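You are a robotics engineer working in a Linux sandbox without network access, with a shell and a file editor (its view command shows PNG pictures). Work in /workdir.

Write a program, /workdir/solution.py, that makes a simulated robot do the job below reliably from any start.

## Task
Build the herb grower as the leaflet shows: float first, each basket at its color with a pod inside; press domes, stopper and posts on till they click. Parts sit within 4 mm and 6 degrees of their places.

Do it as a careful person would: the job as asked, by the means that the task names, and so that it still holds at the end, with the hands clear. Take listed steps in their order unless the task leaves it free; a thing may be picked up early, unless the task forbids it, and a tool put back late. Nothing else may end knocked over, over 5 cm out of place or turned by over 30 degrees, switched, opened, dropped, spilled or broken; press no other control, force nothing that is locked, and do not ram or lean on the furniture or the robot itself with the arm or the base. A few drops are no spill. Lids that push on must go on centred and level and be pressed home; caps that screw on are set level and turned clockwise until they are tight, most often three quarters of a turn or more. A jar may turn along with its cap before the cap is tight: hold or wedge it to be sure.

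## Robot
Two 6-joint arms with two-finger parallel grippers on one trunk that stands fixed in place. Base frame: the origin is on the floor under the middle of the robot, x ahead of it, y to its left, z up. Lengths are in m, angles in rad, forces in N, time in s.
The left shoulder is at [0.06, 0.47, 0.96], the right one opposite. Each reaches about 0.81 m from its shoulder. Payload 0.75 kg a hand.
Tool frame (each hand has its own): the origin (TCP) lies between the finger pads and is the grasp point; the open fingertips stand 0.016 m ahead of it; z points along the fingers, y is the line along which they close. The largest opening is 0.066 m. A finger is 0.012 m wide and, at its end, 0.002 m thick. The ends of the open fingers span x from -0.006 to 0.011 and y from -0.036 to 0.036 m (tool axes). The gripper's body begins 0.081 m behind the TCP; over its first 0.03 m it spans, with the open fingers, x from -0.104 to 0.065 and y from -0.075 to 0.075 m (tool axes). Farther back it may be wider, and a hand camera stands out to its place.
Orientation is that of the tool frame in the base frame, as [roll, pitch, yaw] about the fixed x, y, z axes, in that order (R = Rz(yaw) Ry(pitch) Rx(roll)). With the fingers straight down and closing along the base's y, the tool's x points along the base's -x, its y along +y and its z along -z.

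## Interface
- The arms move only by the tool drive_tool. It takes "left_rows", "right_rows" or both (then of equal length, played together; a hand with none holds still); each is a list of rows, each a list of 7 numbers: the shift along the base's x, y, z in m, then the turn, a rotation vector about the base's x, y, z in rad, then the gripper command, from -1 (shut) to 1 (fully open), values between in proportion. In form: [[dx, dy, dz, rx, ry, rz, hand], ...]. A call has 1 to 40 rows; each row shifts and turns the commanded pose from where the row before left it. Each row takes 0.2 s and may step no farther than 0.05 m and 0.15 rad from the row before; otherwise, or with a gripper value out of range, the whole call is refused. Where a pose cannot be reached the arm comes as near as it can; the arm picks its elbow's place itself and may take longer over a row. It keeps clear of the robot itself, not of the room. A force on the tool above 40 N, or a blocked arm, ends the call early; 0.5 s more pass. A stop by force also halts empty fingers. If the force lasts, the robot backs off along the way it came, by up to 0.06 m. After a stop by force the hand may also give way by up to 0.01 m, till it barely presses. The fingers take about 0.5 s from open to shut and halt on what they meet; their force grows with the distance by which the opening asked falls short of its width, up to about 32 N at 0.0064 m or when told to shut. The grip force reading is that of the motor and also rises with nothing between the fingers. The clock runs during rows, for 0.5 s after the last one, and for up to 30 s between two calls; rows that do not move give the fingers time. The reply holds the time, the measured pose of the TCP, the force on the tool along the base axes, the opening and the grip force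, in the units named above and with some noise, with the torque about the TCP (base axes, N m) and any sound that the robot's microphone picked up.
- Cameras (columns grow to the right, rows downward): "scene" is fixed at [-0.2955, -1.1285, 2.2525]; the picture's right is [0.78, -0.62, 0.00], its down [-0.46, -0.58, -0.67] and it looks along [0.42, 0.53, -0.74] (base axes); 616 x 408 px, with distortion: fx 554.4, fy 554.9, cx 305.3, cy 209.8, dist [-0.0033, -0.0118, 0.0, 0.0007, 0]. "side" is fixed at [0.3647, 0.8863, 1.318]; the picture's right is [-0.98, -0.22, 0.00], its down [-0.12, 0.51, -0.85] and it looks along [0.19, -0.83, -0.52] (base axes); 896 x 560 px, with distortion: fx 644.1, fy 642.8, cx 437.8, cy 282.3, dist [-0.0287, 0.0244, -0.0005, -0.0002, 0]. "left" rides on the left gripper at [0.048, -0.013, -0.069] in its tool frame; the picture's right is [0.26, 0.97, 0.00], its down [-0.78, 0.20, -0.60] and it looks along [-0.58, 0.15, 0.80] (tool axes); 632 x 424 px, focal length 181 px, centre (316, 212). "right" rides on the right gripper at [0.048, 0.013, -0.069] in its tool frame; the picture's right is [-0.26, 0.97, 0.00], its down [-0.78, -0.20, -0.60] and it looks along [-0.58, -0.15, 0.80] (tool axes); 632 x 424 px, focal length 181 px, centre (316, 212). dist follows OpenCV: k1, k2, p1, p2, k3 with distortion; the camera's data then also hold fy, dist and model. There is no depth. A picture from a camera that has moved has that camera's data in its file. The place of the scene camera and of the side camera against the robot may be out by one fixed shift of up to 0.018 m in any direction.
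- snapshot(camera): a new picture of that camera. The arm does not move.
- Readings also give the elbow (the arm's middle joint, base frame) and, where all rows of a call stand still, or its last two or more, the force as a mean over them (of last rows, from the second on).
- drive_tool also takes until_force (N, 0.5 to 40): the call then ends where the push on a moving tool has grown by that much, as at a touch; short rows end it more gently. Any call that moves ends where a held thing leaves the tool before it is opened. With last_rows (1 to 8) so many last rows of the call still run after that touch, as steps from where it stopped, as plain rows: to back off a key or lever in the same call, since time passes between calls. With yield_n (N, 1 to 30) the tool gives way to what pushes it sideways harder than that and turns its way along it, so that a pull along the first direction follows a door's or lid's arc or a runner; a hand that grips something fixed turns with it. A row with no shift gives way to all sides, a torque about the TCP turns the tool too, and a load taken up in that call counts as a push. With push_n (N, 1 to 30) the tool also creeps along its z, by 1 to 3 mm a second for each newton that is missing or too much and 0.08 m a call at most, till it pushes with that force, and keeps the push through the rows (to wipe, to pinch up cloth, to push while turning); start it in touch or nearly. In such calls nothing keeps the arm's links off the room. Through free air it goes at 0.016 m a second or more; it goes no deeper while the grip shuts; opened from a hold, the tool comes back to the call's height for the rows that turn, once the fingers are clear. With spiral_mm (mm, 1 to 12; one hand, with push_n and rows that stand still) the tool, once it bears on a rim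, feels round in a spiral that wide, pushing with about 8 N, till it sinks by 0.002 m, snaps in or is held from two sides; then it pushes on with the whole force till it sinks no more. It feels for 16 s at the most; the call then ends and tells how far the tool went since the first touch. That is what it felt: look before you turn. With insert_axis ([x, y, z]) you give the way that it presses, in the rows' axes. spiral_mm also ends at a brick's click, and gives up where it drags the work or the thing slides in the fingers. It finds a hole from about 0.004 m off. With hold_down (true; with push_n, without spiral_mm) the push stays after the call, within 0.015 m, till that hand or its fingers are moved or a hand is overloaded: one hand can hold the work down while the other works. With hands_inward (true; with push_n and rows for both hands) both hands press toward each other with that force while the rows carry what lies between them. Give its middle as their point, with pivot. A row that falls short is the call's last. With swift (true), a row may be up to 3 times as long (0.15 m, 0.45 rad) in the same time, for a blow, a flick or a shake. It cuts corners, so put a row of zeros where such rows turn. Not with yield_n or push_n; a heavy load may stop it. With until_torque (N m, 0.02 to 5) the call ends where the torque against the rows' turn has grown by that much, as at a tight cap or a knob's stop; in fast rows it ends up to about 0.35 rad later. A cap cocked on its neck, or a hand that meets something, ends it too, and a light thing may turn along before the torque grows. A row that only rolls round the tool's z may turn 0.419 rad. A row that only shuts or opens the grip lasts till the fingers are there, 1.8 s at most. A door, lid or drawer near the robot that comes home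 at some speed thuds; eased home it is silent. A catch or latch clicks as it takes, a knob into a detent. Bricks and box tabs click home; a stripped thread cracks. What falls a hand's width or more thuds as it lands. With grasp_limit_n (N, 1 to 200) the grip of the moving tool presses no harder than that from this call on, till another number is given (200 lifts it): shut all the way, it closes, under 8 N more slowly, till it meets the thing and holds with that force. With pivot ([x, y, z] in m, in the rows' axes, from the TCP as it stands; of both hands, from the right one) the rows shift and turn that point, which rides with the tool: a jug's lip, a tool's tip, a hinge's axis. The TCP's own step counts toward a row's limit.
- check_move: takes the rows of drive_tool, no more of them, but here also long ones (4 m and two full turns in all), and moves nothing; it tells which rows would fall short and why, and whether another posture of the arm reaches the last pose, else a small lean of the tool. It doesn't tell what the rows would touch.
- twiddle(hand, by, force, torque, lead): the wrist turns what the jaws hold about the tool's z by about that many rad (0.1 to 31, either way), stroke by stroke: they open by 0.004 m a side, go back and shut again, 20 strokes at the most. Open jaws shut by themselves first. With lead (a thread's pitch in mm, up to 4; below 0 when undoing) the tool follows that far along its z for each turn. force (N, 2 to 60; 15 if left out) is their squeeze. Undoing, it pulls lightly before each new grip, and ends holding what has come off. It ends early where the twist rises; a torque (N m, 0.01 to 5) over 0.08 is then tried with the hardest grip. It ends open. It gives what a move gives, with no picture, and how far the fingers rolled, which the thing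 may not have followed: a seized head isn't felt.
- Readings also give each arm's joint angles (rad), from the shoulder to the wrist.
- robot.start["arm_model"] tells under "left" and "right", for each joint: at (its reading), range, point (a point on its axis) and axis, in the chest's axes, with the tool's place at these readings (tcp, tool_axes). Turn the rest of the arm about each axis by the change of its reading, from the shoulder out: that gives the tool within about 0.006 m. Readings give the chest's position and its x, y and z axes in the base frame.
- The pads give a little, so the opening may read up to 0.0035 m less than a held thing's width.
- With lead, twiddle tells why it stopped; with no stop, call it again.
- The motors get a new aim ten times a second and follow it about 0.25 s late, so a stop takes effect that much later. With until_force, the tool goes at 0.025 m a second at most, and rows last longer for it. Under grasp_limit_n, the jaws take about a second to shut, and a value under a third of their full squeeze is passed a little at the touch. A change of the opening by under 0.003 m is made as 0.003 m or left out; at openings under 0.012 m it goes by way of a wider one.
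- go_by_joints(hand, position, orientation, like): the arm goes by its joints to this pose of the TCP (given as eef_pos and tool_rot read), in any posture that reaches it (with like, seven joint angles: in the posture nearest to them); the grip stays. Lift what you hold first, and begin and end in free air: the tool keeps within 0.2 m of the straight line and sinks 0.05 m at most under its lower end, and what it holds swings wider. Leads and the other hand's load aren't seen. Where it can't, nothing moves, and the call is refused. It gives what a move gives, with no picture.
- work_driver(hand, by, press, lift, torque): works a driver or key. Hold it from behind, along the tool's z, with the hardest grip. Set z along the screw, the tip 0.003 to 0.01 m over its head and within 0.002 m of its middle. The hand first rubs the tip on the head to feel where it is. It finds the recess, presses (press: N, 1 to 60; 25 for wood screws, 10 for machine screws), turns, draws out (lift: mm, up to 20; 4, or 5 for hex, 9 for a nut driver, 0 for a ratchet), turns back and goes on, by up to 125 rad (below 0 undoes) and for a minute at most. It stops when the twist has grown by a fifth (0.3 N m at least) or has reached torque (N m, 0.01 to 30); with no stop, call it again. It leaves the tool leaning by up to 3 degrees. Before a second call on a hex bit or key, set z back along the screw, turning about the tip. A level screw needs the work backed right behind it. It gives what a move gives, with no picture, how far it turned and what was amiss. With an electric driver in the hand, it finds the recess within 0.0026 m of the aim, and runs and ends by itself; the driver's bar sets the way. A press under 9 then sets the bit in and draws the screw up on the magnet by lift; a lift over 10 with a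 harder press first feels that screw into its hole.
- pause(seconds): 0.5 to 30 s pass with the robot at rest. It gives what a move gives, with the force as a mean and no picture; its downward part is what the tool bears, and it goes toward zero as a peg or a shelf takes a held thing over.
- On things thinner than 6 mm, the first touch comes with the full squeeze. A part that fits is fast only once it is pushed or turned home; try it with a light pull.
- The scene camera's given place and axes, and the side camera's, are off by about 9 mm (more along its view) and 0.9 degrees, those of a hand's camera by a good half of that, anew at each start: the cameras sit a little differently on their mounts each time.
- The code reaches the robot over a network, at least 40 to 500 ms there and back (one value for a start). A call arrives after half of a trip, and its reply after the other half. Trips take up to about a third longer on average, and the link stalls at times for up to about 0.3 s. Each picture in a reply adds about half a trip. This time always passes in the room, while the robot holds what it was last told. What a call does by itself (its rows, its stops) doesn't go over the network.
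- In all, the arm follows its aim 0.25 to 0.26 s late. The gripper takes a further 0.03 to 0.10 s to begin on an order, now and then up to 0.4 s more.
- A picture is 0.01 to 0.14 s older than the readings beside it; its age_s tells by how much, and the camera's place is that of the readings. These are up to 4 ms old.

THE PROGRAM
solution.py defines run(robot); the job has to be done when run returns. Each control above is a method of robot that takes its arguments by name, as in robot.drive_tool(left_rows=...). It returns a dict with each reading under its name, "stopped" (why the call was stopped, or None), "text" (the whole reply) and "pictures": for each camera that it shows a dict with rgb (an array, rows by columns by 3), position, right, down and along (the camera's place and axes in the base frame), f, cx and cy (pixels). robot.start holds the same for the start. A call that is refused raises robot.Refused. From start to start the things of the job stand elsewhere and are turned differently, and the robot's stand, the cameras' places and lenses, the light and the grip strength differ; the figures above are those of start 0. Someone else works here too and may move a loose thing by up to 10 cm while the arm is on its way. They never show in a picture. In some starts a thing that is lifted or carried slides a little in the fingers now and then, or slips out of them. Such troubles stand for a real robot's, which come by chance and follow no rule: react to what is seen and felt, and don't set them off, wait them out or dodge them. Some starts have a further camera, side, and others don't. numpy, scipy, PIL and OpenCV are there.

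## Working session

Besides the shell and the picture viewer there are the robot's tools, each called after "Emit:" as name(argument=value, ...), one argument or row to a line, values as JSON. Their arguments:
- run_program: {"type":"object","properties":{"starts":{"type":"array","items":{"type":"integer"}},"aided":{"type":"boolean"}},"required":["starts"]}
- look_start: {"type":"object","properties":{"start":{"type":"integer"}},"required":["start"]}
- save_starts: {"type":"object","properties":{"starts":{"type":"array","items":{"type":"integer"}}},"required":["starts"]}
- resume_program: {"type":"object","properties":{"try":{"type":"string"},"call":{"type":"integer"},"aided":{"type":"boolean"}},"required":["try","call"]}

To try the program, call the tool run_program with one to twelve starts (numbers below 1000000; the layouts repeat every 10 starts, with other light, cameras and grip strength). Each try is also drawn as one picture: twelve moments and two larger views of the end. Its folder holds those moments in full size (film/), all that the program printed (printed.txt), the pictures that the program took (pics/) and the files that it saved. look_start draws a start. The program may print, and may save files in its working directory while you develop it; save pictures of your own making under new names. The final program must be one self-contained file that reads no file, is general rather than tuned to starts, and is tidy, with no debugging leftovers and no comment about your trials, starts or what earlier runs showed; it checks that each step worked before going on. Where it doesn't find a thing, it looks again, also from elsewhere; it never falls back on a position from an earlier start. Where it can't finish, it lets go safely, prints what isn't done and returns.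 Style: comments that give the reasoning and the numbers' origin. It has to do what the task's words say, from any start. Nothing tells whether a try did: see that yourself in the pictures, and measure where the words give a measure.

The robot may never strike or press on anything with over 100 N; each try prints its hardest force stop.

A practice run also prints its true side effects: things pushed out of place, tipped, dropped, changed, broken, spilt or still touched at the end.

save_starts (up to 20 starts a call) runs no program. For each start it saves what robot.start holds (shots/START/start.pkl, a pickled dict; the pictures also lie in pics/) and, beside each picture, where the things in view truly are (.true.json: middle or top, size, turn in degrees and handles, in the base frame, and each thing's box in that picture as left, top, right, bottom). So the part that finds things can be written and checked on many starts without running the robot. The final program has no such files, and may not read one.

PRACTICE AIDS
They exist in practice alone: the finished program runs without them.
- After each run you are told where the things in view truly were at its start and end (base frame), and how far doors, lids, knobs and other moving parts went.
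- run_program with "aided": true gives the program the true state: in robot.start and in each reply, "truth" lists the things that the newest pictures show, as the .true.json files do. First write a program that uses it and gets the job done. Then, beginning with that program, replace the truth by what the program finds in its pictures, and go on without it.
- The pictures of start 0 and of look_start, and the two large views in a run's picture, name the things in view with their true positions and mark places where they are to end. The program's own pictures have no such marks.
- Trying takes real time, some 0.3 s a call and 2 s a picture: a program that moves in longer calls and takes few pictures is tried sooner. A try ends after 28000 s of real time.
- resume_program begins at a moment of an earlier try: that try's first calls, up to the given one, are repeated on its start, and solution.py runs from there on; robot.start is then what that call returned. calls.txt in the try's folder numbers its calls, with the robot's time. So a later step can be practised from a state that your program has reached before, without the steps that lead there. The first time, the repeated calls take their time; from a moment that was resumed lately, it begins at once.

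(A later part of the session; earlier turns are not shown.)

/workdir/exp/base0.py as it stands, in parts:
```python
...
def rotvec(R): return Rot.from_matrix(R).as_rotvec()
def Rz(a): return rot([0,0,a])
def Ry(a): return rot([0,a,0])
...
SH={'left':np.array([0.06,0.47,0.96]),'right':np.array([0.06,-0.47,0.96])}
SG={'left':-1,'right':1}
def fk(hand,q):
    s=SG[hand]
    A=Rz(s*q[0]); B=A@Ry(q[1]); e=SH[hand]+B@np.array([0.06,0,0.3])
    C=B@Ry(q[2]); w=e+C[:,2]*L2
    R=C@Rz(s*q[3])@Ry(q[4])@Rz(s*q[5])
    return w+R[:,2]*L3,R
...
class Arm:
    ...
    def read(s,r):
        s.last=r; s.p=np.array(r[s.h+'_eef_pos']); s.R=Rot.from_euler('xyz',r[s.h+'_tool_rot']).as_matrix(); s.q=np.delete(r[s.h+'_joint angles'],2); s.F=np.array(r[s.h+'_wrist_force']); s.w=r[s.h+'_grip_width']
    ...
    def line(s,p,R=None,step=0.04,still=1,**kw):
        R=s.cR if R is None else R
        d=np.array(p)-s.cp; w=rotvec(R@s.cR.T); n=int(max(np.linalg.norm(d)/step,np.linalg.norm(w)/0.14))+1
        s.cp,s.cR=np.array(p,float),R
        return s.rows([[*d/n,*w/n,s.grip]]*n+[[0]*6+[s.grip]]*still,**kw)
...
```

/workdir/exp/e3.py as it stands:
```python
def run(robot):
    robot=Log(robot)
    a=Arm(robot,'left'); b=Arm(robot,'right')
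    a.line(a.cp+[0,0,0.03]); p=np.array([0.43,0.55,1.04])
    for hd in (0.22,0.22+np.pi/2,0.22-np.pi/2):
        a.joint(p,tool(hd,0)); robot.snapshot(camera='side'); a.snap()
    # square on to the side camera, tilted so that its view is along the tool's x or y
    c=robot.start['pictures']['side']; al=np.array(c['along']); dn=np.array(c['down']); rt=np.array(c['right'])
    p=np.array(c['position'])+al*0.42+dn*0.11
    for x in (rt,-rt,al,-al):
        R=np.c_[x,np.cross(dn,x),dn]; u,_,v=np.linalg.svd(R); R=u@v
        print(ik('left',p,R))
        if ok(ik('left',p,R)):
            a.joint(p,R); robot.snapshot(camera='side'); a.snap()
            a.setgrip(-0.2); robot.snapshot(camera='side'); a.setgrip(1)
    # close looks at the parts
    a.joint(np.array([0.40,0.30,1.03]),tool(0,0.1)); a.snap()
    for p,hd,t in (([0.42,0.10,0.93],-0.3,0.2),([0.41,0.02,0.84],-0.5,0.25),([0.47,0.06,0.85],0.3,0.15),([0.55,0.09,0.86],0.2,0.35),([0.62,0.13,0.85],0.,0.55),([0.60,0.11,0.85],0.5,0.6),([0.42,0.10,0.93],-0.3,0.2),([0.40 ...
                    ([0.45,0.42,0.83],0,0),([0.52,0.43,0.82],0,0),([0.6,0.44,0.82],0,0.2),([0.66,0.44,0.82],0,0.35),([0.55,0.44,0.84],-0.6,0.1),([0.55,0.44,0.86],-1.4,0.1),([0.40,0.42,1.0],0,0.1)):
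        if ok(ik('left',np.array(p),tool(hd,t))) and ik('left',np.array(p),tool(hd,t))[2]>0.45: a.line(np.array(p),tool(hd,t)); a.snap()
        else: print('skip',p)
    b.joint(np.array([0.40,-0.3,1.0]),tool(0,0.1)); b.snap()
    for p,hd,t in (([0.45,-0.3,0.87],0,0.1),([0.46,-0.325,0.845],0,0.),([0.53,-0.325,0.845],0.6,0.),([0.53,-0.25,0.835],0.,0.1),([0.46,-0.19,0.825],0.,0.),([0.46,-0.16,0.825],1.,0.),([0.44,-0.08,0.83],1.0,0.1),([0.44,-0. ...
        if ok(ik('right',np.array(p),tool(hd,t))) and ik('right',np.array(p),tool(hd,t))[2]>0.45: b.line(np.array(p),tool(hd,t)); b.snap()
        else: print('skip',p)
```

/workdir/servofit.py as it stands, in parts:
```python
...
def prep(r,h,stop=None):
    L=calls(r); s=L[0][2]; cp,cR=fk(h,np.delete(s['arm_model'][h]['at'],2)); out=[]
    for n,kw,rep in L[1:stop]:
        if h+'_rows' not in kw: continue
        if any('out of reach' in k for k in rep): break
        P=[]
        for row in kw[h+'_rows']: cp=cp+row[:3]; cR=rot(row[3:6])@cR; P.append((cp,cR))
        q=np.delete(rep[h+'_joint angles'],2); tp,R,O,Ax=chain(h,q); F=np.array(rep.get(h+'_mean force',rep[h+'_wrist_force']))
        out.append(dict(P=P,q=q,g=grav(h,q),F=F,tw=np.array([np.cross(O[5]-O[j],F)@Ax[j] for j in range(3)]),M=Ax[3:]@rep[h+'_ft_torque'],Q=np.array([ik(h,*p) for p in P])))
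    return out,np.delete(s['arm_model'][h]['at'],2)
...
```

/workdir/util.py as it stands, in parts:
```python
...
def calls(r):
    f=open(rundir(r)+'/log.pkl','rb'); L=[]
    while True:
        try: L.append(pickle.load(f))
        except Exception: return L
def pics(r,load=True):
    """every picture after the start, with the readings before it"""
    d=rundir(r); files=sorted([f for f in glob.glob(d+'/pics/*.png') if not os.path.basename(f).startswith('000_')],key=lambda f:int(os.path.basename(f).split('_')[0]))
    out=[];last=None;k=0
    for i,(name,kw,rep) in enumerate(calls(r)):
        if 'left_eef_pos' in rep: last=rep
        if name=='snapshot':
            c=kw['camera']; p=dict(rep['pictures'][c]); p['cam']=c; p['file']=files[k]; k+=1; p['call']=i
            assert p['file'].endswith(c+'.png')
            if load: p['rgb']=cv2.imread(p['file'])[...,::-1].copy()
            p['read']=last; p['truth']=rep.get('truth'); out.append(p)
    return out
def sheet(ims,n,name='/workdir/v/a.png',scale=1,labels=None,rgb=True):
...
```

View /workdir/v/a.png

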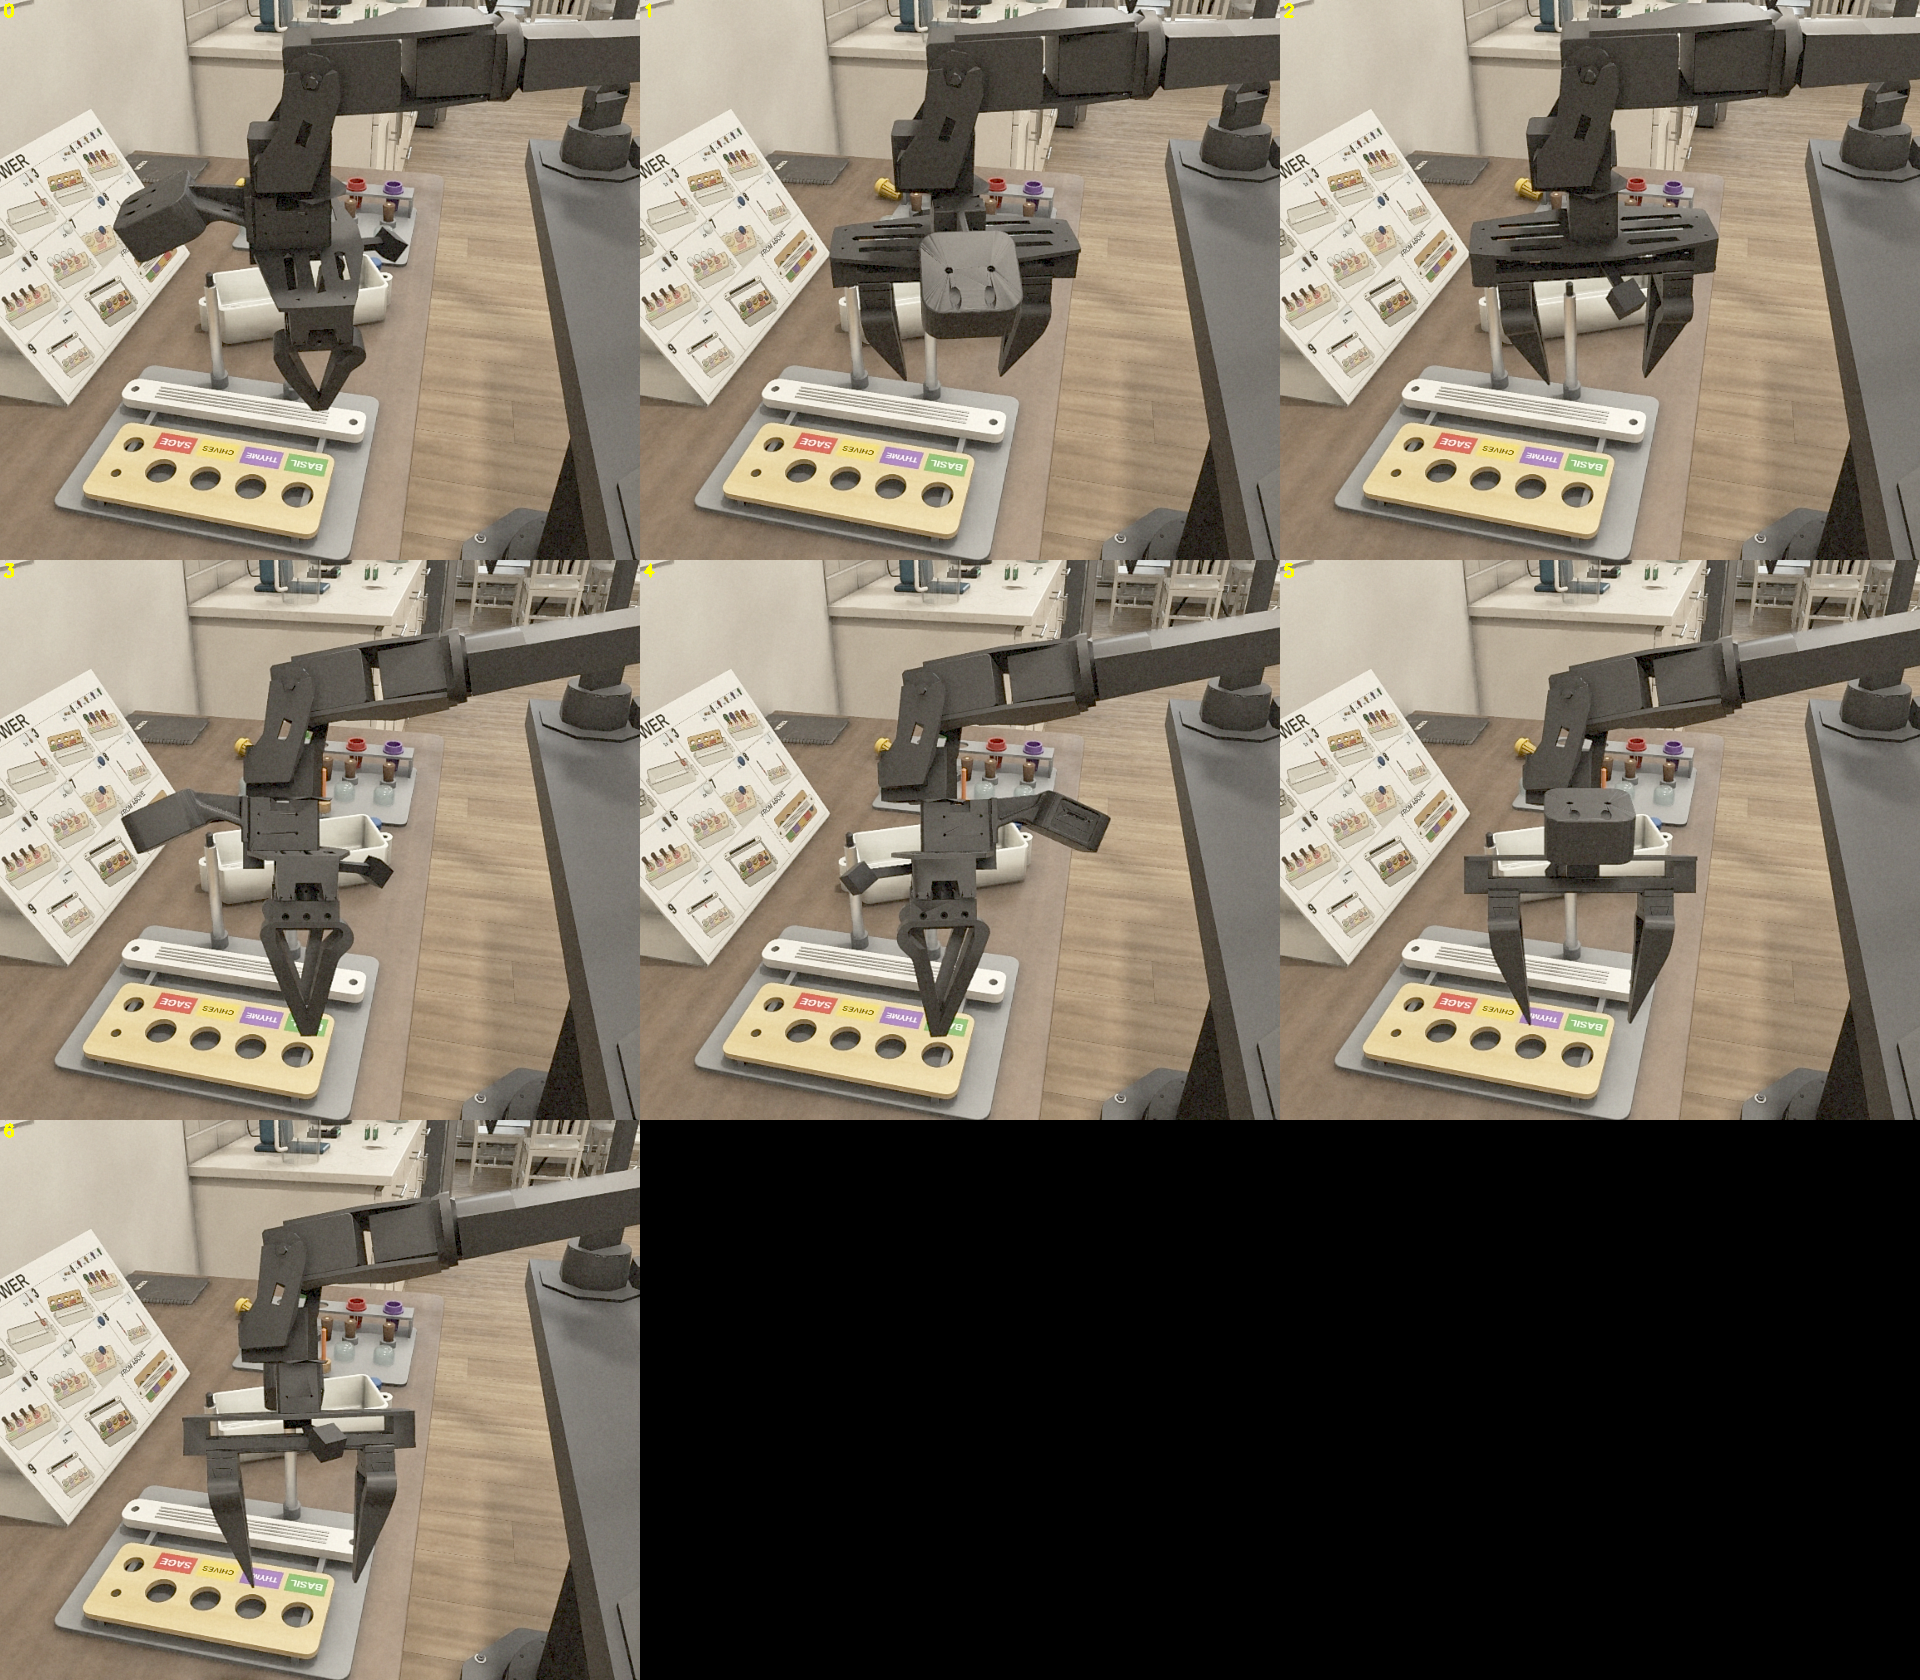

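```bash
cd /workdir; python3 - <<'E'
from util import *
P=pics(5); S=[p for p in P if p['cam']=='side']
g=lambda im:(255*(im/255.)**0.5).astype(np.uint8)
out=[]
for k,ax in((3,0),(9,1)):
    p=S[k]; r=p['read']; R=Rot.from_euler('xyz',r['left_tool_rot']).as_matrix(); t=np.array(r['left_eef_pos'])
    a,b=np.meshgrid(np.arange(-130,100,.25),np.arange(-230,35,.25)); X=np.zeros(a.shape+(3,)); X[...,ax]=a/1000; X[...,2]=b/1000
    Y=(X@R.T+t-p['position'])@np.array([p['right'],p['down'],p['along']]).T
    n=Y[...,:2]/Y[...,2:]; r2=(n**2).sum(-1,keepdims=True); n=n*(1+p['dist'][0]*r2+p['dist'][1]*r2**2)
    im=cv2.remap(g(p['rgb']),(n[...,0]*p['f']+p['cx']).astype('f4'),(n[...,1]*p['fy']+p['cy']).astype('f4'),cv2.INTER_CUBIC)
    for v in range(-120,100,20): cv2.line(im,((v+130)*4,0),((v+130)*4,2000),(0,255,255),1); cv2.putText(im,str(v),((v+130)*4,20),0,.5,(255,0,0),2)
    for v in range(-220,35,20): cv2.line(im,(0,(v+230)*4),(2000,(v+230)*4),(0,255,255),1); cv2.putText(im,str(v),(0,(v+230)*4),0,.5,(255,0,0),2)
    out.append(im)
sheet(out,2,scale=.85)
I=[20,21,22,23,27,28,35,36,37,38,39,40,42,43,44]
sheet([P[i]['rgb'][:300] for i in I],3,labels=I,name='v/b.png')
E
```

```text
(no output)
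```

View /workdir/v/a.png

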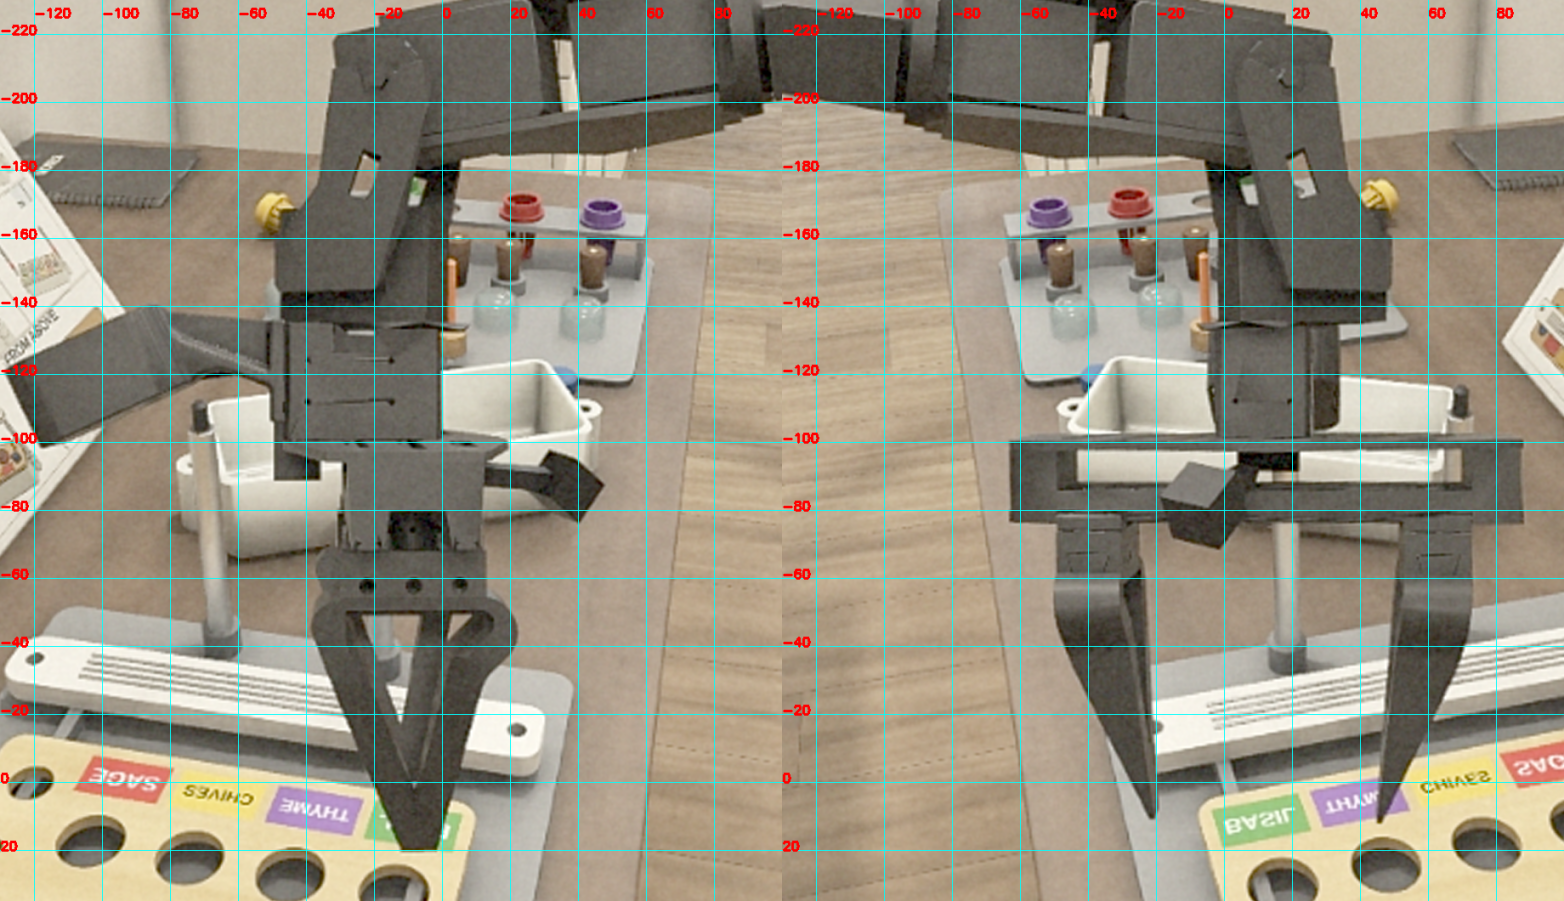

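View /workdir/v/b.png

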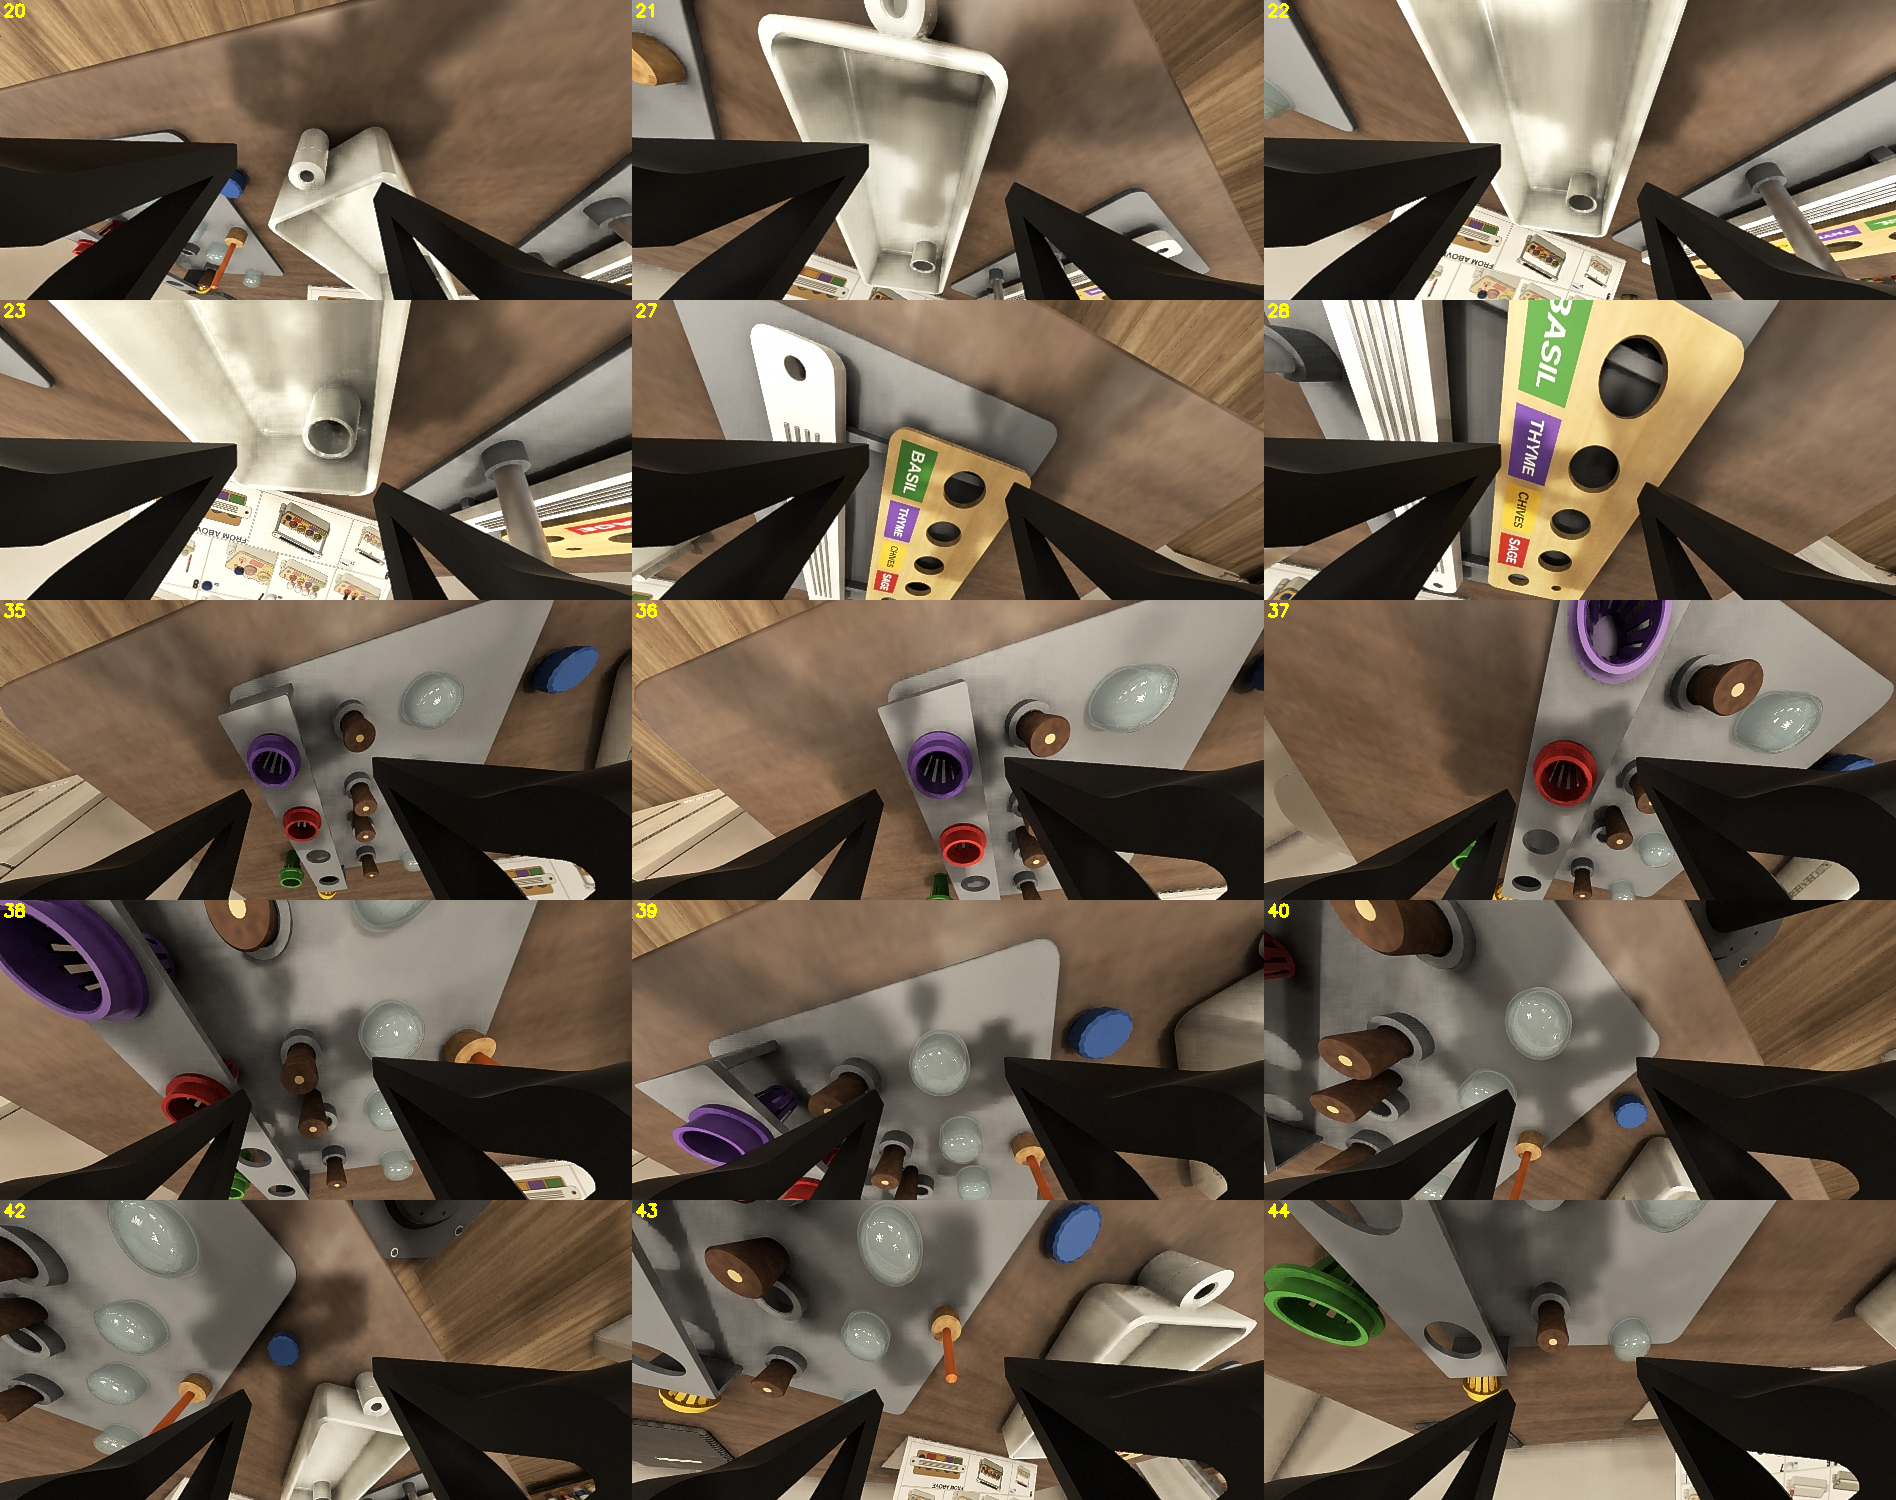

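```bash
cd /workdir
python3 - <<'E'
from util import *
exec(open('/workdir/exp/base0.py').read())
from scipy.optimize import least_squares
L=[r for n,k,r in calls(4) if 'left_eef_pos' in r][3:]
print('noise pos',np.std([r['left_eef_pos'] for r in L],0)*1000,'rot',np.std([r['left_tool_rot'] for r in L],0)*1000,'q',np.std([r['left_joint angles'] for r in L],0)*1000,'F',np.std([r['left_wrist_force'] for r in L],0),'w',np.std([r['left_grip_width'] for r in L]))
for h in SG:
    L=[r for k in(3,5) for n,_,r in calls(k) if h+'_eef_pos' in r]
    Q=np.array([np.delete(r[h+'_joint angles'],2) for r in L]); Pm=np.array([r[h+'_eef_pos'] for r in L]); Rm=Rot.from_euler('xyz',[r[h+'_tool_rot'] for r in L])
    _,u=np.unique(np.round(Q,1),axis=0,return_index=True); Q=Q[u];Pm=Pm[u];Rm=Rm[u]
    def res(x):
        o=[]
        for q,p in zip(Q,Pm):
            s=SG[h];A=Rz(s*q[0]); B=A@Ry(q[1]); C=B@Ry(q[2]); R=C@Rz(s*q[3])@Ry(q[4])@Rz(s*q[5])
            o.append(SH[h]+x[:3]+B@[x[3],0,x[4]]+C[:,2]*x[5]+R@x[6:9]-p)
        return np.ravel(o)*1000
    s=least_squares(res,[0,0,0,.06,.3,.3,0,0,.2]); print(h,s.x*1000,s.fun.std())
    e=np.array([rotvec(fk(h,q)[1]@R.as_matrix().T) for q,R in zip(Q,Rm)]); print(e.mean(0)*1000,e.std(0)*1000)
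E
```

```text
noise pos [0.0755 0.1333 0.0352] rot [0.     0.6594 0.    ] q [0.239  0.4995 0.     0.8249 0.2039 0.8441 0.    ] F [0.7755 0.8412 0.579 ] w 1.3877787807814457e-17
left [  0.161   -0.0752   0.0613  59.3245 299.9597 300.0099  -0.1906   0.0716 199.7968] 0.29083934727722055
[ 0.2048  0.839  -0.9224] [1.037  1.1304 1.0826]
right [  0.0603   0.0776  -0.2624  59.5082 299.9864 299.9963  -0.0892  -0.0394 199.4501] 0.29997129738251077
[-0.346   0.5055  0.4823] [1.0093 1.0456 0.9368]
```

```bash
cd /workdir; cat > src/a_head.py <<'E'
"""Builds the herb grower: float, deck, baskets, pods, domes, stopper, posts and lamp bar.

Lengths are in metres and angles in radians; a pose is a 4 x 4 matrix in the base frame.
"""
import itertools

import cv2
import numpy as np
from scipy.spatial.transform import Rotation

MM = 1e-3
DEG = np.pi / 180
UP = np.array([0.0, 0.0, 1.0])


class Trouble(Exception):
    """A step that did not work; the caller looks again and tries once more."""


# ---------------------------------------------------------------- geometry

def turn(axis, angle):
    """Rotation matrices about axis 0, 1 or 2, for an angle or an array of angles."""
    angle = np.asarray(angle, float)
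    i, j = (axis + 1) % 3, (axis + 2) % 3
    R = np.zeros(angle.shape + (3, 3))
    R[..., axis, axis] = 1
    R[..., i, i] = R[..., j, j] = np.cos(angle)
    R[..., j, i] = np.sin(angle)
    R[..., i, j] = -R[..., j, i]
    return R


def pose(position=(0, 0, 0), R=np.eye(3)):
    position, R = np.asarray(position, float), np.asarray(R, float)
    T = np.zeros(np.broadcast_shapes(position.shape[:-1], R.shape[:-2]) + (4, 4))
    T[..., :3, :3], T[..., :3, 3], T[..., 3, 3] = R, position, 1
    return T


def inverse(T):
    R = np.swapaxes(T[..., :3, :3], -1, -2)
    return pose(-(R @ T[..., :3, 3:])[..., 0], R)


def carry(T, points):
    """Points of a frame (n x 3) in the axes that its pose, or each of its poses, is given in."""
    return np.asarray(points, float) @ np.swapaxes(T[..., :3, :3], -1, -2) + T[..., None, :3, 3]


def place(T, point):
    return T[..., :3, :3] @ np.asarray(point, float) + T[..., :3, 3]


def shifted(T, shift):
    return pose(T[..., :3, 3] + shift, T[..., :3, :3])


def spin(vector):
    return Rotation.from_rotvec(vector).as_matrix()


def spin_of(R):
    return Rotation.from_matrix(R).as_rotvec()


def nudged(T, step):
    """The pose shifted by step[:3] and turned about its own origin by step[3:]."""
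    return pose(T[..., :3, 3] + step[..., :3], spin(step[..., 3:]) @ T[..., :3, :3])


def gap(A, B):
    """The step that takes pose A to pose B."""
    R = B[..., :3, :3] @ np.swapaxes(A[..., :3, :3], -1, -2)
    return np.concatenate([B[..., :3, 3] - A[..., :3, 3], spin_of(R)], -1)


def norm(v):
    return np.linalg.norm(v, axis=-1)


def unit(v):
    return v / np.maximum(norm(v), 1e-12)[..., None]


def heading_of(T):
    return np.arctan2(T[1, 0], T[0, 0])


def lean_of(T):
    """Angle between a frame's z and the vertical."""
    return np.arccos(np.clip(T[2, 2], -1, 1))


def tool_axes(heading, tilt):
    """Fingers down, closing level, with the camera looking toward the heading. A positive tilt
    swings the fingers forward, which lowers the camera and lengthens the reach."""
    return turn(2, heading) @ turn(1, np.pi - np.asarray(tilt))


E
cat > src/b_arm.py <<'E'
# ---------------------------------------------------------------- the arms

# Link lengths as in robot.start["arm_model"]: upper arm (with its sideways kink), forearm, hand.
UPPER_ARM = np.array([0.0595, 0.0, 0.300])
FOREARM, HAND = 0.300, 0.1997
# The model's joint ranges less a margin. The elbow stays bent and the wrist kinked, because a
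# straight one turns a millimetre of command into a large swing of the joints.
JOINT_RANGE = np.array([[-2.0, 2.0], [-1.7, 1.17], [0.50, 2.9], [-1.5, 1.5], [0.25, 2.12], [-2.97, 2.97]])
# The joints are position servos with dry friction: stiffness in N m/rad, and the lead in rad by
# which a command must run ahead before a joint follows (from moving to and fro in free air).
STIFFNESS = np.array([43.0, 200.0, 230.0, 10.4, 37.0, 10.4])
LEAD = np.array([3.0, 14.0, 9.5, 3.0, 4.0, 4.5]) * 1e-3
FULL_OPENING = 0.066


class Arm:
    """One arm. Its joints truly stand at their readings plus offsets, which are calibrated at the
    start; all poses and joint angles that pass in and out of this class are the true ones."""

    def __init__(self, robot, name):
        self.robot, self.name = robot, name
        self.side = 1 if name == "left" else -1
        self.shoulder = np.add(robot.start["arm_model"][name]["point"][1], robot.start["chest position"])
        self.offsets = np.zeros(6)
        # The hand camera's pose in the tool frame, first as the robot states it.
        s = self.side
        self.stated_mount = pose([0.04775, -0.01266 * s, -0.06938], Rotation.from_matrix(np.transpose(
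            [[0.2561 * s, 0.9666, 0], [-0.7761, 0.2056 * s, -0.5962], [-0.5763, 0.1528 * s, 0.8028]])).as_matrix())
        self.mount = self.stated_mount.copy()
        self.camera_shifts = []
        self.grip = 1.0
        self.lead = LEAD.copy()
        self.drag = np.zeros(6)     # which way each joint was last pulled, -1 to 1
        self.load = 0.0             # weight in the hand, N
        self.take_reading(robot.start)
        self.command = self.fk(self.read - self.sag(self.read))

    # -- kinematics

    def links(self, q):
        """Tool pose, and a point on and the direction of each joint's axis."""
        q = np.asarray(q, float)
        s = -self.side              # the left arm is the right one's mirror image
        waist = turn(2, s * q[..., 0])
        upper = waist @ turn(1, q[..., 1])
        fore = upper @ turn(1, q[..., 2])
        rolled = fore @ turn(2, s * q[..., 3])
        hand = rolled @ turn(1, q[..., 4]) @ turn(2, s * q[..., 5])
        elbow = self.shoulder + upper @ UPPER_ARM
        wrist = elbow + FOREARM * fore[..., 2]
        shoulder = np.broadcast_to(self.shoulder, wrist.shape)
        points = np.stack([shoulder, shoulder, elbow, wrist, wrist, wrist], -2)
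        axes = np.stack([s * waist[..., 2], waist[..., 1], waist[..., 1],
                         s * fore[..., 2], rolled[..., 1], s * hand[..., 2]], -2)
        return pose(wrist + HAND * hand[..., 2], hand), points, axes

    def fk(self, q):
        return self.links(q)[0]

    def ik(self, T):
        """Joint angles for tool poses, elbow up; beyond reach the elbow comes out straight."""
        s = -self.side
        wrist = T[..., :3, 3] - HAND * T[..., :3, 2] - self.shoulder
        upper, kink = norm(UPPER_ARM), np.arctan2(UPPER_ARM[0], UPPER_ARM[2])
        bend = np.arccos(np.clip(((wrist ** 2).sum(-1) - upper ** 2 - FOREARM ** 2) / (2 * upper * FOREARM), -1, 1))
        azimuth = np.arctan2(wrist[..., 1], wrist[..., 0])
        lift = (np.arctan2(norm(wrist[..., :2]), wrist[..., 2])
                - np.arctan2(FOREARM * np.sin(bend), upper + FOREARM * np.cos(bend)))
        M = np.swapaxes(turn(2, azimuth) @ turn(1, lift + bend), -1, -2) @ T[..., :3, :3]
        return np.stack([s * azimuth, lift - kink, bend + kink, s * np.arctan2(M[..., 1, 2], M[..., 0, 2]),
                         np.arccos(np.clip(M[..., 2, 2], -1, 1)), s * np.arctan2(M[..., 2, 1], -M[..., 2, 0])], -1)

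    def slack(self, q):
        """How far joint angles stay inside their ranges; below 0 they are out of reach."""
        read = q - self.offsets
        return np.minimum(read - JOINT_RANGE[:, 0], JOINT_RANGE[:, 1] - read).min(-1)

    def give(self, q, force):
        """How far the joints yield to a force on the TCP."""
        T, points, axes = self.links(q)
        arms = T[..., None, :3, 3] - points
        return (np.cross(arms, np.asarray(force, float)[..., None, :]) * axes).sum(-1) / STIFFNESS

    def sag(self, q):
        """How far the joints rest below their commands: the arm's own weight acts like 3.3 N at the TCP."""
        return self.give(q, -(3.3 + self.load) * UP)

    # -- readings

    def take_reading(self, reply):
        self.reply = reply
        # The position reading is finer than the joints', the joints' turn finer than the angles'.
        joints = np.delete(reply[self.name + "_joint angles"], 2)
        self.read = self.ik(pose(reply[self.name + "_eef_pos"], self.fk(joints)[:3, :3]))
        self.opening = reply[self.name + "_grip_width"]

    @property
    def q(self):
        return self.read + self.offsets

    @property
    def tool(self):
        return self.fk(self.q)

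    @property
    def tcp(self):
        return self.tool[:3, 3]

    # -- commands

    def send(self, commands, **options):
        """Plays joint commands, one a row. Returns the text of what ended the call early, if anything."""
        poses = [self.command]
        for T in self.fk(commands):
            step = gap(poses[-1], T)
            pieces = int(max(norm(step[:3]) / 0.048, norm(step[3:]) / 0.145)) + 1
            poses += [nudged(poses[-1], step * k / pieces) for k in range(1, pieces + 1)]
        poses = np.array(poses)
        rows = np.c_[gap(poses[:-1], poses[1:]), np.full(len(poses) - 1, self.grip)]
        self.command, self.heard = poses[-1], ""
        for part in np.array_split(rows, (len(rows) + 39) // 40):
            reply = self.robot.drive_tool(**{self.name + "_rows": part.tolist()}, **options)
            self.take_reading(reply)
            self.heard += reply["text"]
            if reply["stopped"] or "out of reach" in reply["text"]:
                # The robot has put its command somewhere near the tool; the next move will show where.
                self.command, self.drag = self.fk(self.read - self.sag(self.read)), np.zeros(6)
                return reply["stopped"] or "out of reach"
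        return None

    def follow(self, path, pace=0.03, free=True):
        """Runs along true joint angles at pace metres a row, easing in and out. Each joint's command
        leads by its friction. In free air the place where the arm comes to rest then corrects the
        idea of where the command lies, so that the next short move ends within half a millimetre."""
        path = np.vstack([self.q, path]) - self.offsets
        steps = gap(self.fk(path[:-1]), self.fk(path[1:]))
        length = np.r_[0, np.cumsum(np.maximum(norm(steps[:, :3]), 0.25 * norm(steps[:, 3:])) + 1e-9)]
        marks = [0.0]
        while marks[-1] < length[-1]:
            done = marks[-1]
            marks.append(done + min(pace, 3 * MM + done, 1.5 * MM + 0.45 * (length[-1] - done)))
        rows = np.transpose([np.interp(marks, length, angles) for angles in path.T])
        # A joint turns round only for more than 0.6 mrad, which is the noise of its reading.
        before, drags, turning = self.drag.copy(), [], rows[0].copy()
        for row in rows[1:]:
            moved = (np.abs(row - turning) > 6e-4) | ((row - turning) * self.drag > 0) & (np.abs(self.drag) == 1)
            self.drag = np.where(moved, np.sign(row - turning), self.drag)
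            turning = np.where(moved, row, turning)
            drags.append(self.drag)
        commands = rows - self.sag(rows) + self.lead * np.array([0.8 * drags[0] + 0.2 * before] + drags)
        start = self.read
        stop = self.send(np.vstack([commands, commands[-1]]))
        if free and not stop:
            miss = self.read - rows[-1]
            # Only a joint that did move tells where its command is; one that stuck only bounds it.
            slid = (np.abs(self.read - start) > 1e-3) & (np.abs(self.drag) == 1)
            beyond = miss - np.clip(miss, self.lead * (self.drag - 1), self.lead * (self.drag + 1))
            self.command = self.fk(commands[-1] + np.where(slid | (miss * self.drag < 0), miss, beyond))
        return stop

    def line(self, target, start=None):
        """Joint angles along the straight way to a tool pose."""
        start = self.tool if start is None else start
        step = gap(start, target)
        count = int(max(norm(step[:3]) / 0.005, norm(step[3:]) / 0.03)) + 1
        return self.ik(nudged(start, step * np.linspace(0, 1, count + 1)[1:, None]))

    def swing(self, q, start=None):
        """Joint angles along the way that turns each joint evenly."""
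        start = self.q if start is None else start
        return np.linspace(start, q, int(np.abs(q - start).max() / 0.03) + 2)[1:]

    def settle(self, target, within=0.6 * MM, tries=3):
        """Corrects the last millimetres to a pose in free air."""
        for _ in range(tries):
            miss = gap(self.tool, target)
            if norm(miss[:3]) < within and norm(miss[3:]) < 12 * within:
                break
            self.follow(self.line(target), pace=0.004)

    def set_opening(self, width, force=None):
        """Moves the fingers, with the joints' commands eased to where friction holds the arm still."""
        self.grip = float(np.clip(2 * width / FULL_OPENING - 1, -1, 1))
        command = self.ik(self.command) - 0.5 * self.lead * self.drag
        self.drag = 0.5 * self.drag
        return self.send(np.tile(command, (4, 1)), **({"grasp_limit_n": force} if force else {}))

    def look(self):
        picture = self.robot.snapshot(camera=self.name)["pictures"][self.name]
        axes = Rotation.from_matrix(np.transpose([picture["right"], picture["down"], picture["along"]])).as_matrix()
        stated = pose(picture["position"], axes) @ inverse(self.stated_mount)
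        # The camera's stated place is the freshest reading there is, but for a fixed shift.
        self.camera_shifts.append(stated[:3, 3] - self.reply[self.name + "_eef_pos"])
        return View(self, picture, self.ik(shifted(stated, -np.median(self.camera_shifts, 0))))


E
cat > src/c_view.py <<'E'
# ---------------------------------------------------------------- pictures

class View:
    """A hand camera's picture, with the joint readings that it was taken at."""

    def __init__(self, arm, picture, read):
        self.arm, self.read, self.opening = arm, read, arm.opening
        self.rgb = np.ascontiguousarray(picture["rgb"][..., :3])
        self.f, self.centre = picture["f"], np.array([picture["cx"], picture["cy"]]) - 0.5
        self.update()

    def update(self):
        self.tool = self.arm.fk(self.read + self.arm.offsets)
        self.camera = self.tool @ self.arm.mount

    def project(self, points):
        """Pixels and depths of points."""
        local = (points - self.camera[:3, 3]) @ self.camera[:3, :3]
        depth = np.maximum(local[..., 2], 1e-3)
        return self.centre + self.f * local[..., :2] / depth[..., None], depth

    def rays(self, pixels):
        flat = (np.asarray(pixels, float) - self.centre) / self.f
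        return unit(np.concatenate([flat, np.ones_like(flat[..., :1])], -1) @ self.camera[:3, :3].T)


E
cat > src/dev_log.py <<'E'
import pickle as _pickle, time as _time
class Log:
    def __init__(s,robot):
        s.r=robot; s.start=robot.start; s.Refused=robot.Refused; s.f=open('log.pkl','wb'); s.n=0; s.put('start',{},robot.start)
    def put(s,name,kw,r):
        r=dict(r); r['pictures']={c:{k:v for k,v in p.items() if k!='rgb'} for c,p in r.get('pictures',{}).items()}; r['wall']=_time.time(); r['cpu']=_time.process_time()
        _pickle.dump((name,kw,r),s.f); s.f.flush()
    def __getattr__(s,name):
        def f(**kw):
            r=getattr(s.r,name)(**kw); s.n+=1; s.put(name,kw,r); return r
        return f
np.set_printoptions(precision=2,suppress=True,linewidth=220)
E
cat > exp/e4.py <<'E'
SURVEY=[(0.36,0.44,1.03,0,10),(0.42,0.58,1.02,-55,0),(0.56,0.58,1.02,-105,10),(0.60,0.38,1.02,-150,-20),(0.64,0.30,1.02,-25,40),(0.52,0.36,1.02,65,10),
(0.50,0.26,1.03,-75,20),(0.52,0.13,1.02,-20,30),(0.45,0.13,1.02,45,0),(0.36,0.05,1.02,-10,-10),(0.36,0.22,1.08,10,25)]
def run(robot):
    robot=Log(robot); out=open('out.txt','w'); rng=np.random.default_rng(1)
    T={t['name']:np.array(t['centre']) for t in robot.start['truth']}; off=(T['planting deck']-[0.571,0.437,0.761])*[1,1,0]
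    arms=[Arm(robot,n) for n in('left','right')]
    def go(a,p,h,t,tag):
        X=pose(p,tool_axes(h,t)); q=a.ik(X)
        if a.slack(q)<0: print('skip',tag,p,q,file=out); return False
        a.follow(a.swing(q)); print(tag,a.name,gap(X,a.tool)*1000,(a.q-q)*1000,a.drag,file=out); return X
    def park(a): go(a,[0.28,0.56*a.side,1.08],0.3*a.side,0,'park')
    for a in arms:
        a.follow(a.line(shifted(a.tool,UP*max(0,1.04-a.tcp[2])))); park(a)
    for a in arms:
        for x,y,z,h,t in SURVEY:
            if go(a,[x,y*a.side,z],h*DEG*a.side,t*DEG,'survey') is not False: a.look()
        if a.side>0:
            L=[([0.42,0.42,1.0],0,0.1),([0.48,0.43,0.84],0,0),([0.62,0.44,0.84],0.3,0.3),([0.55,0.44,0.86],-1.4,0.1),([0.42,0.42,1.0],0,0.1),([0.42,0.1,1.0],0,0.1),([0.43,0.08,0.87],-0.5,0.2),([0.53,0.06,0.87],-0.3,0.45),([0.48,0.05,0.88],0.7,0.2),([0.42,0.1,1.0],0,0.1)]
        else:
            L=[([0.42,-0.3,0.97],0,0.1),([0.46,-0.3,0.87],0,0),([0.56,-0.3,0.87],0.9,0.1),([0.67,-0.3,0.88],0.2,0.5),([0.55,-0.2,0.88],0.6,0.3),([0.45,-0.15,0.88],1.2,0.1),([0.42,-0.3,0.97],0,0.1)]
        for p,h,t in L:
            X=go(a,p+off,h,t,'near')
            if X is False: continue
            a.look()
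            if p[2]<0.9:
                for k in range(4):
                    Y=shifted(X,rng.normal(size=3)*0.002*(k>0)+(k==3)*np.array([0,0,-0.02])); q=a.ik(Y); d=a.drag.copy(); dq=q-a.q
                    a.follow(a.line(Y),pace=0.004); print('   fine',k,gap(Y,a.tool)*1000,(a.q-q)*1000,'dq',dq*1000,'rev',(d*a.drag<0)*1,file=out)
                a.look(); a.follow(a.line(X))
        park(a)
E
cat src/a_head.py src/b_arm.py src/c_view.py src/dev_log.py exp/e4.py > solution.py; python3 - <<'E'
import pickle
exec(open('solution.py').read())
class R: start=pickle.load(open('shots/0/start.pkl','rb'))
for n in('left','right'):
    a=Arm(R,n); print(a.sag(a.q)*1000, gap(a.tool,a.command)*1000)
    for x,y,z,h,t in SURVEY:
        q=a.ik(pose([x,y*a.side,z],tool_axes(h*DEG*a.side,t*DEG))); print(q,a.slack(q)>0,a.sag(q)*1000) if n=='left' else 0
E
```

```text
[ 0.    7.37  4.26  0.   -0.27  0.  ] [ 0.09 -0.12  4.57 -8.98 -6.95  0.  ]
[ 0.11 -0.3   1.99 -0.02  1.27  0.12] True [ 0.    4.97  4.76  1.23  3.07 -0.  ]
[-0.3   0.06  1.63  0.    1.45 -1.26] True [0.   6.21 4.27 0.   0.   0.  ]
[-0.27  0.68  0.69  0.16  1.86 -2.07] True [ 0.    8.43  3.96 -9.26 -1.48  0.  ]
[ 0.25  0.5   1.02 -0.25  1.37 -2.35] True [ 0.    9.    5.   15.17  4.26 -0.  ]
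[ 0.24  0.43  1.25  0.18  0.77 -0.27] True [ 0.    9.96  6.08 -7.7  11.02 -0.  ]
[ 0.31  0.38  1.19 -0.17  1.55  1.44] True [ 0.    7.78  4.37 10.91  0.39  0.  ]
[ 0.33  0.3   1.3   0.3   1.34 -1.02] True [  0.     7.99   4.85 -17.99   3.19   0.  ]
[ 0.7   0.42  1.2  -0.2   1.03  0.41] True [ 0.    9.42  5.65 10.76  8.18 -0.  ]
[ 0.72  0.61  0.79 -0.    1.73  1.5 ] True [0.   8.54 4.25 0.   0.   0.  ]
[0.91 0.79 0.49 0.13 1.99 0.78] False [ 0.    8.51  3.75 -7.04 -2.21 -0.  ]
[ 0.88 -0.06  1.63 -0.39  1.36  1.1 ] True [ 0.    6.33  4.9  23.35  3.4  -0.  ]
[ 0.    5.96  4.23  0.   -0.22  0.  ] [-0.13  0.15  3.4  -7.44 -6.64 -0.  ]
```

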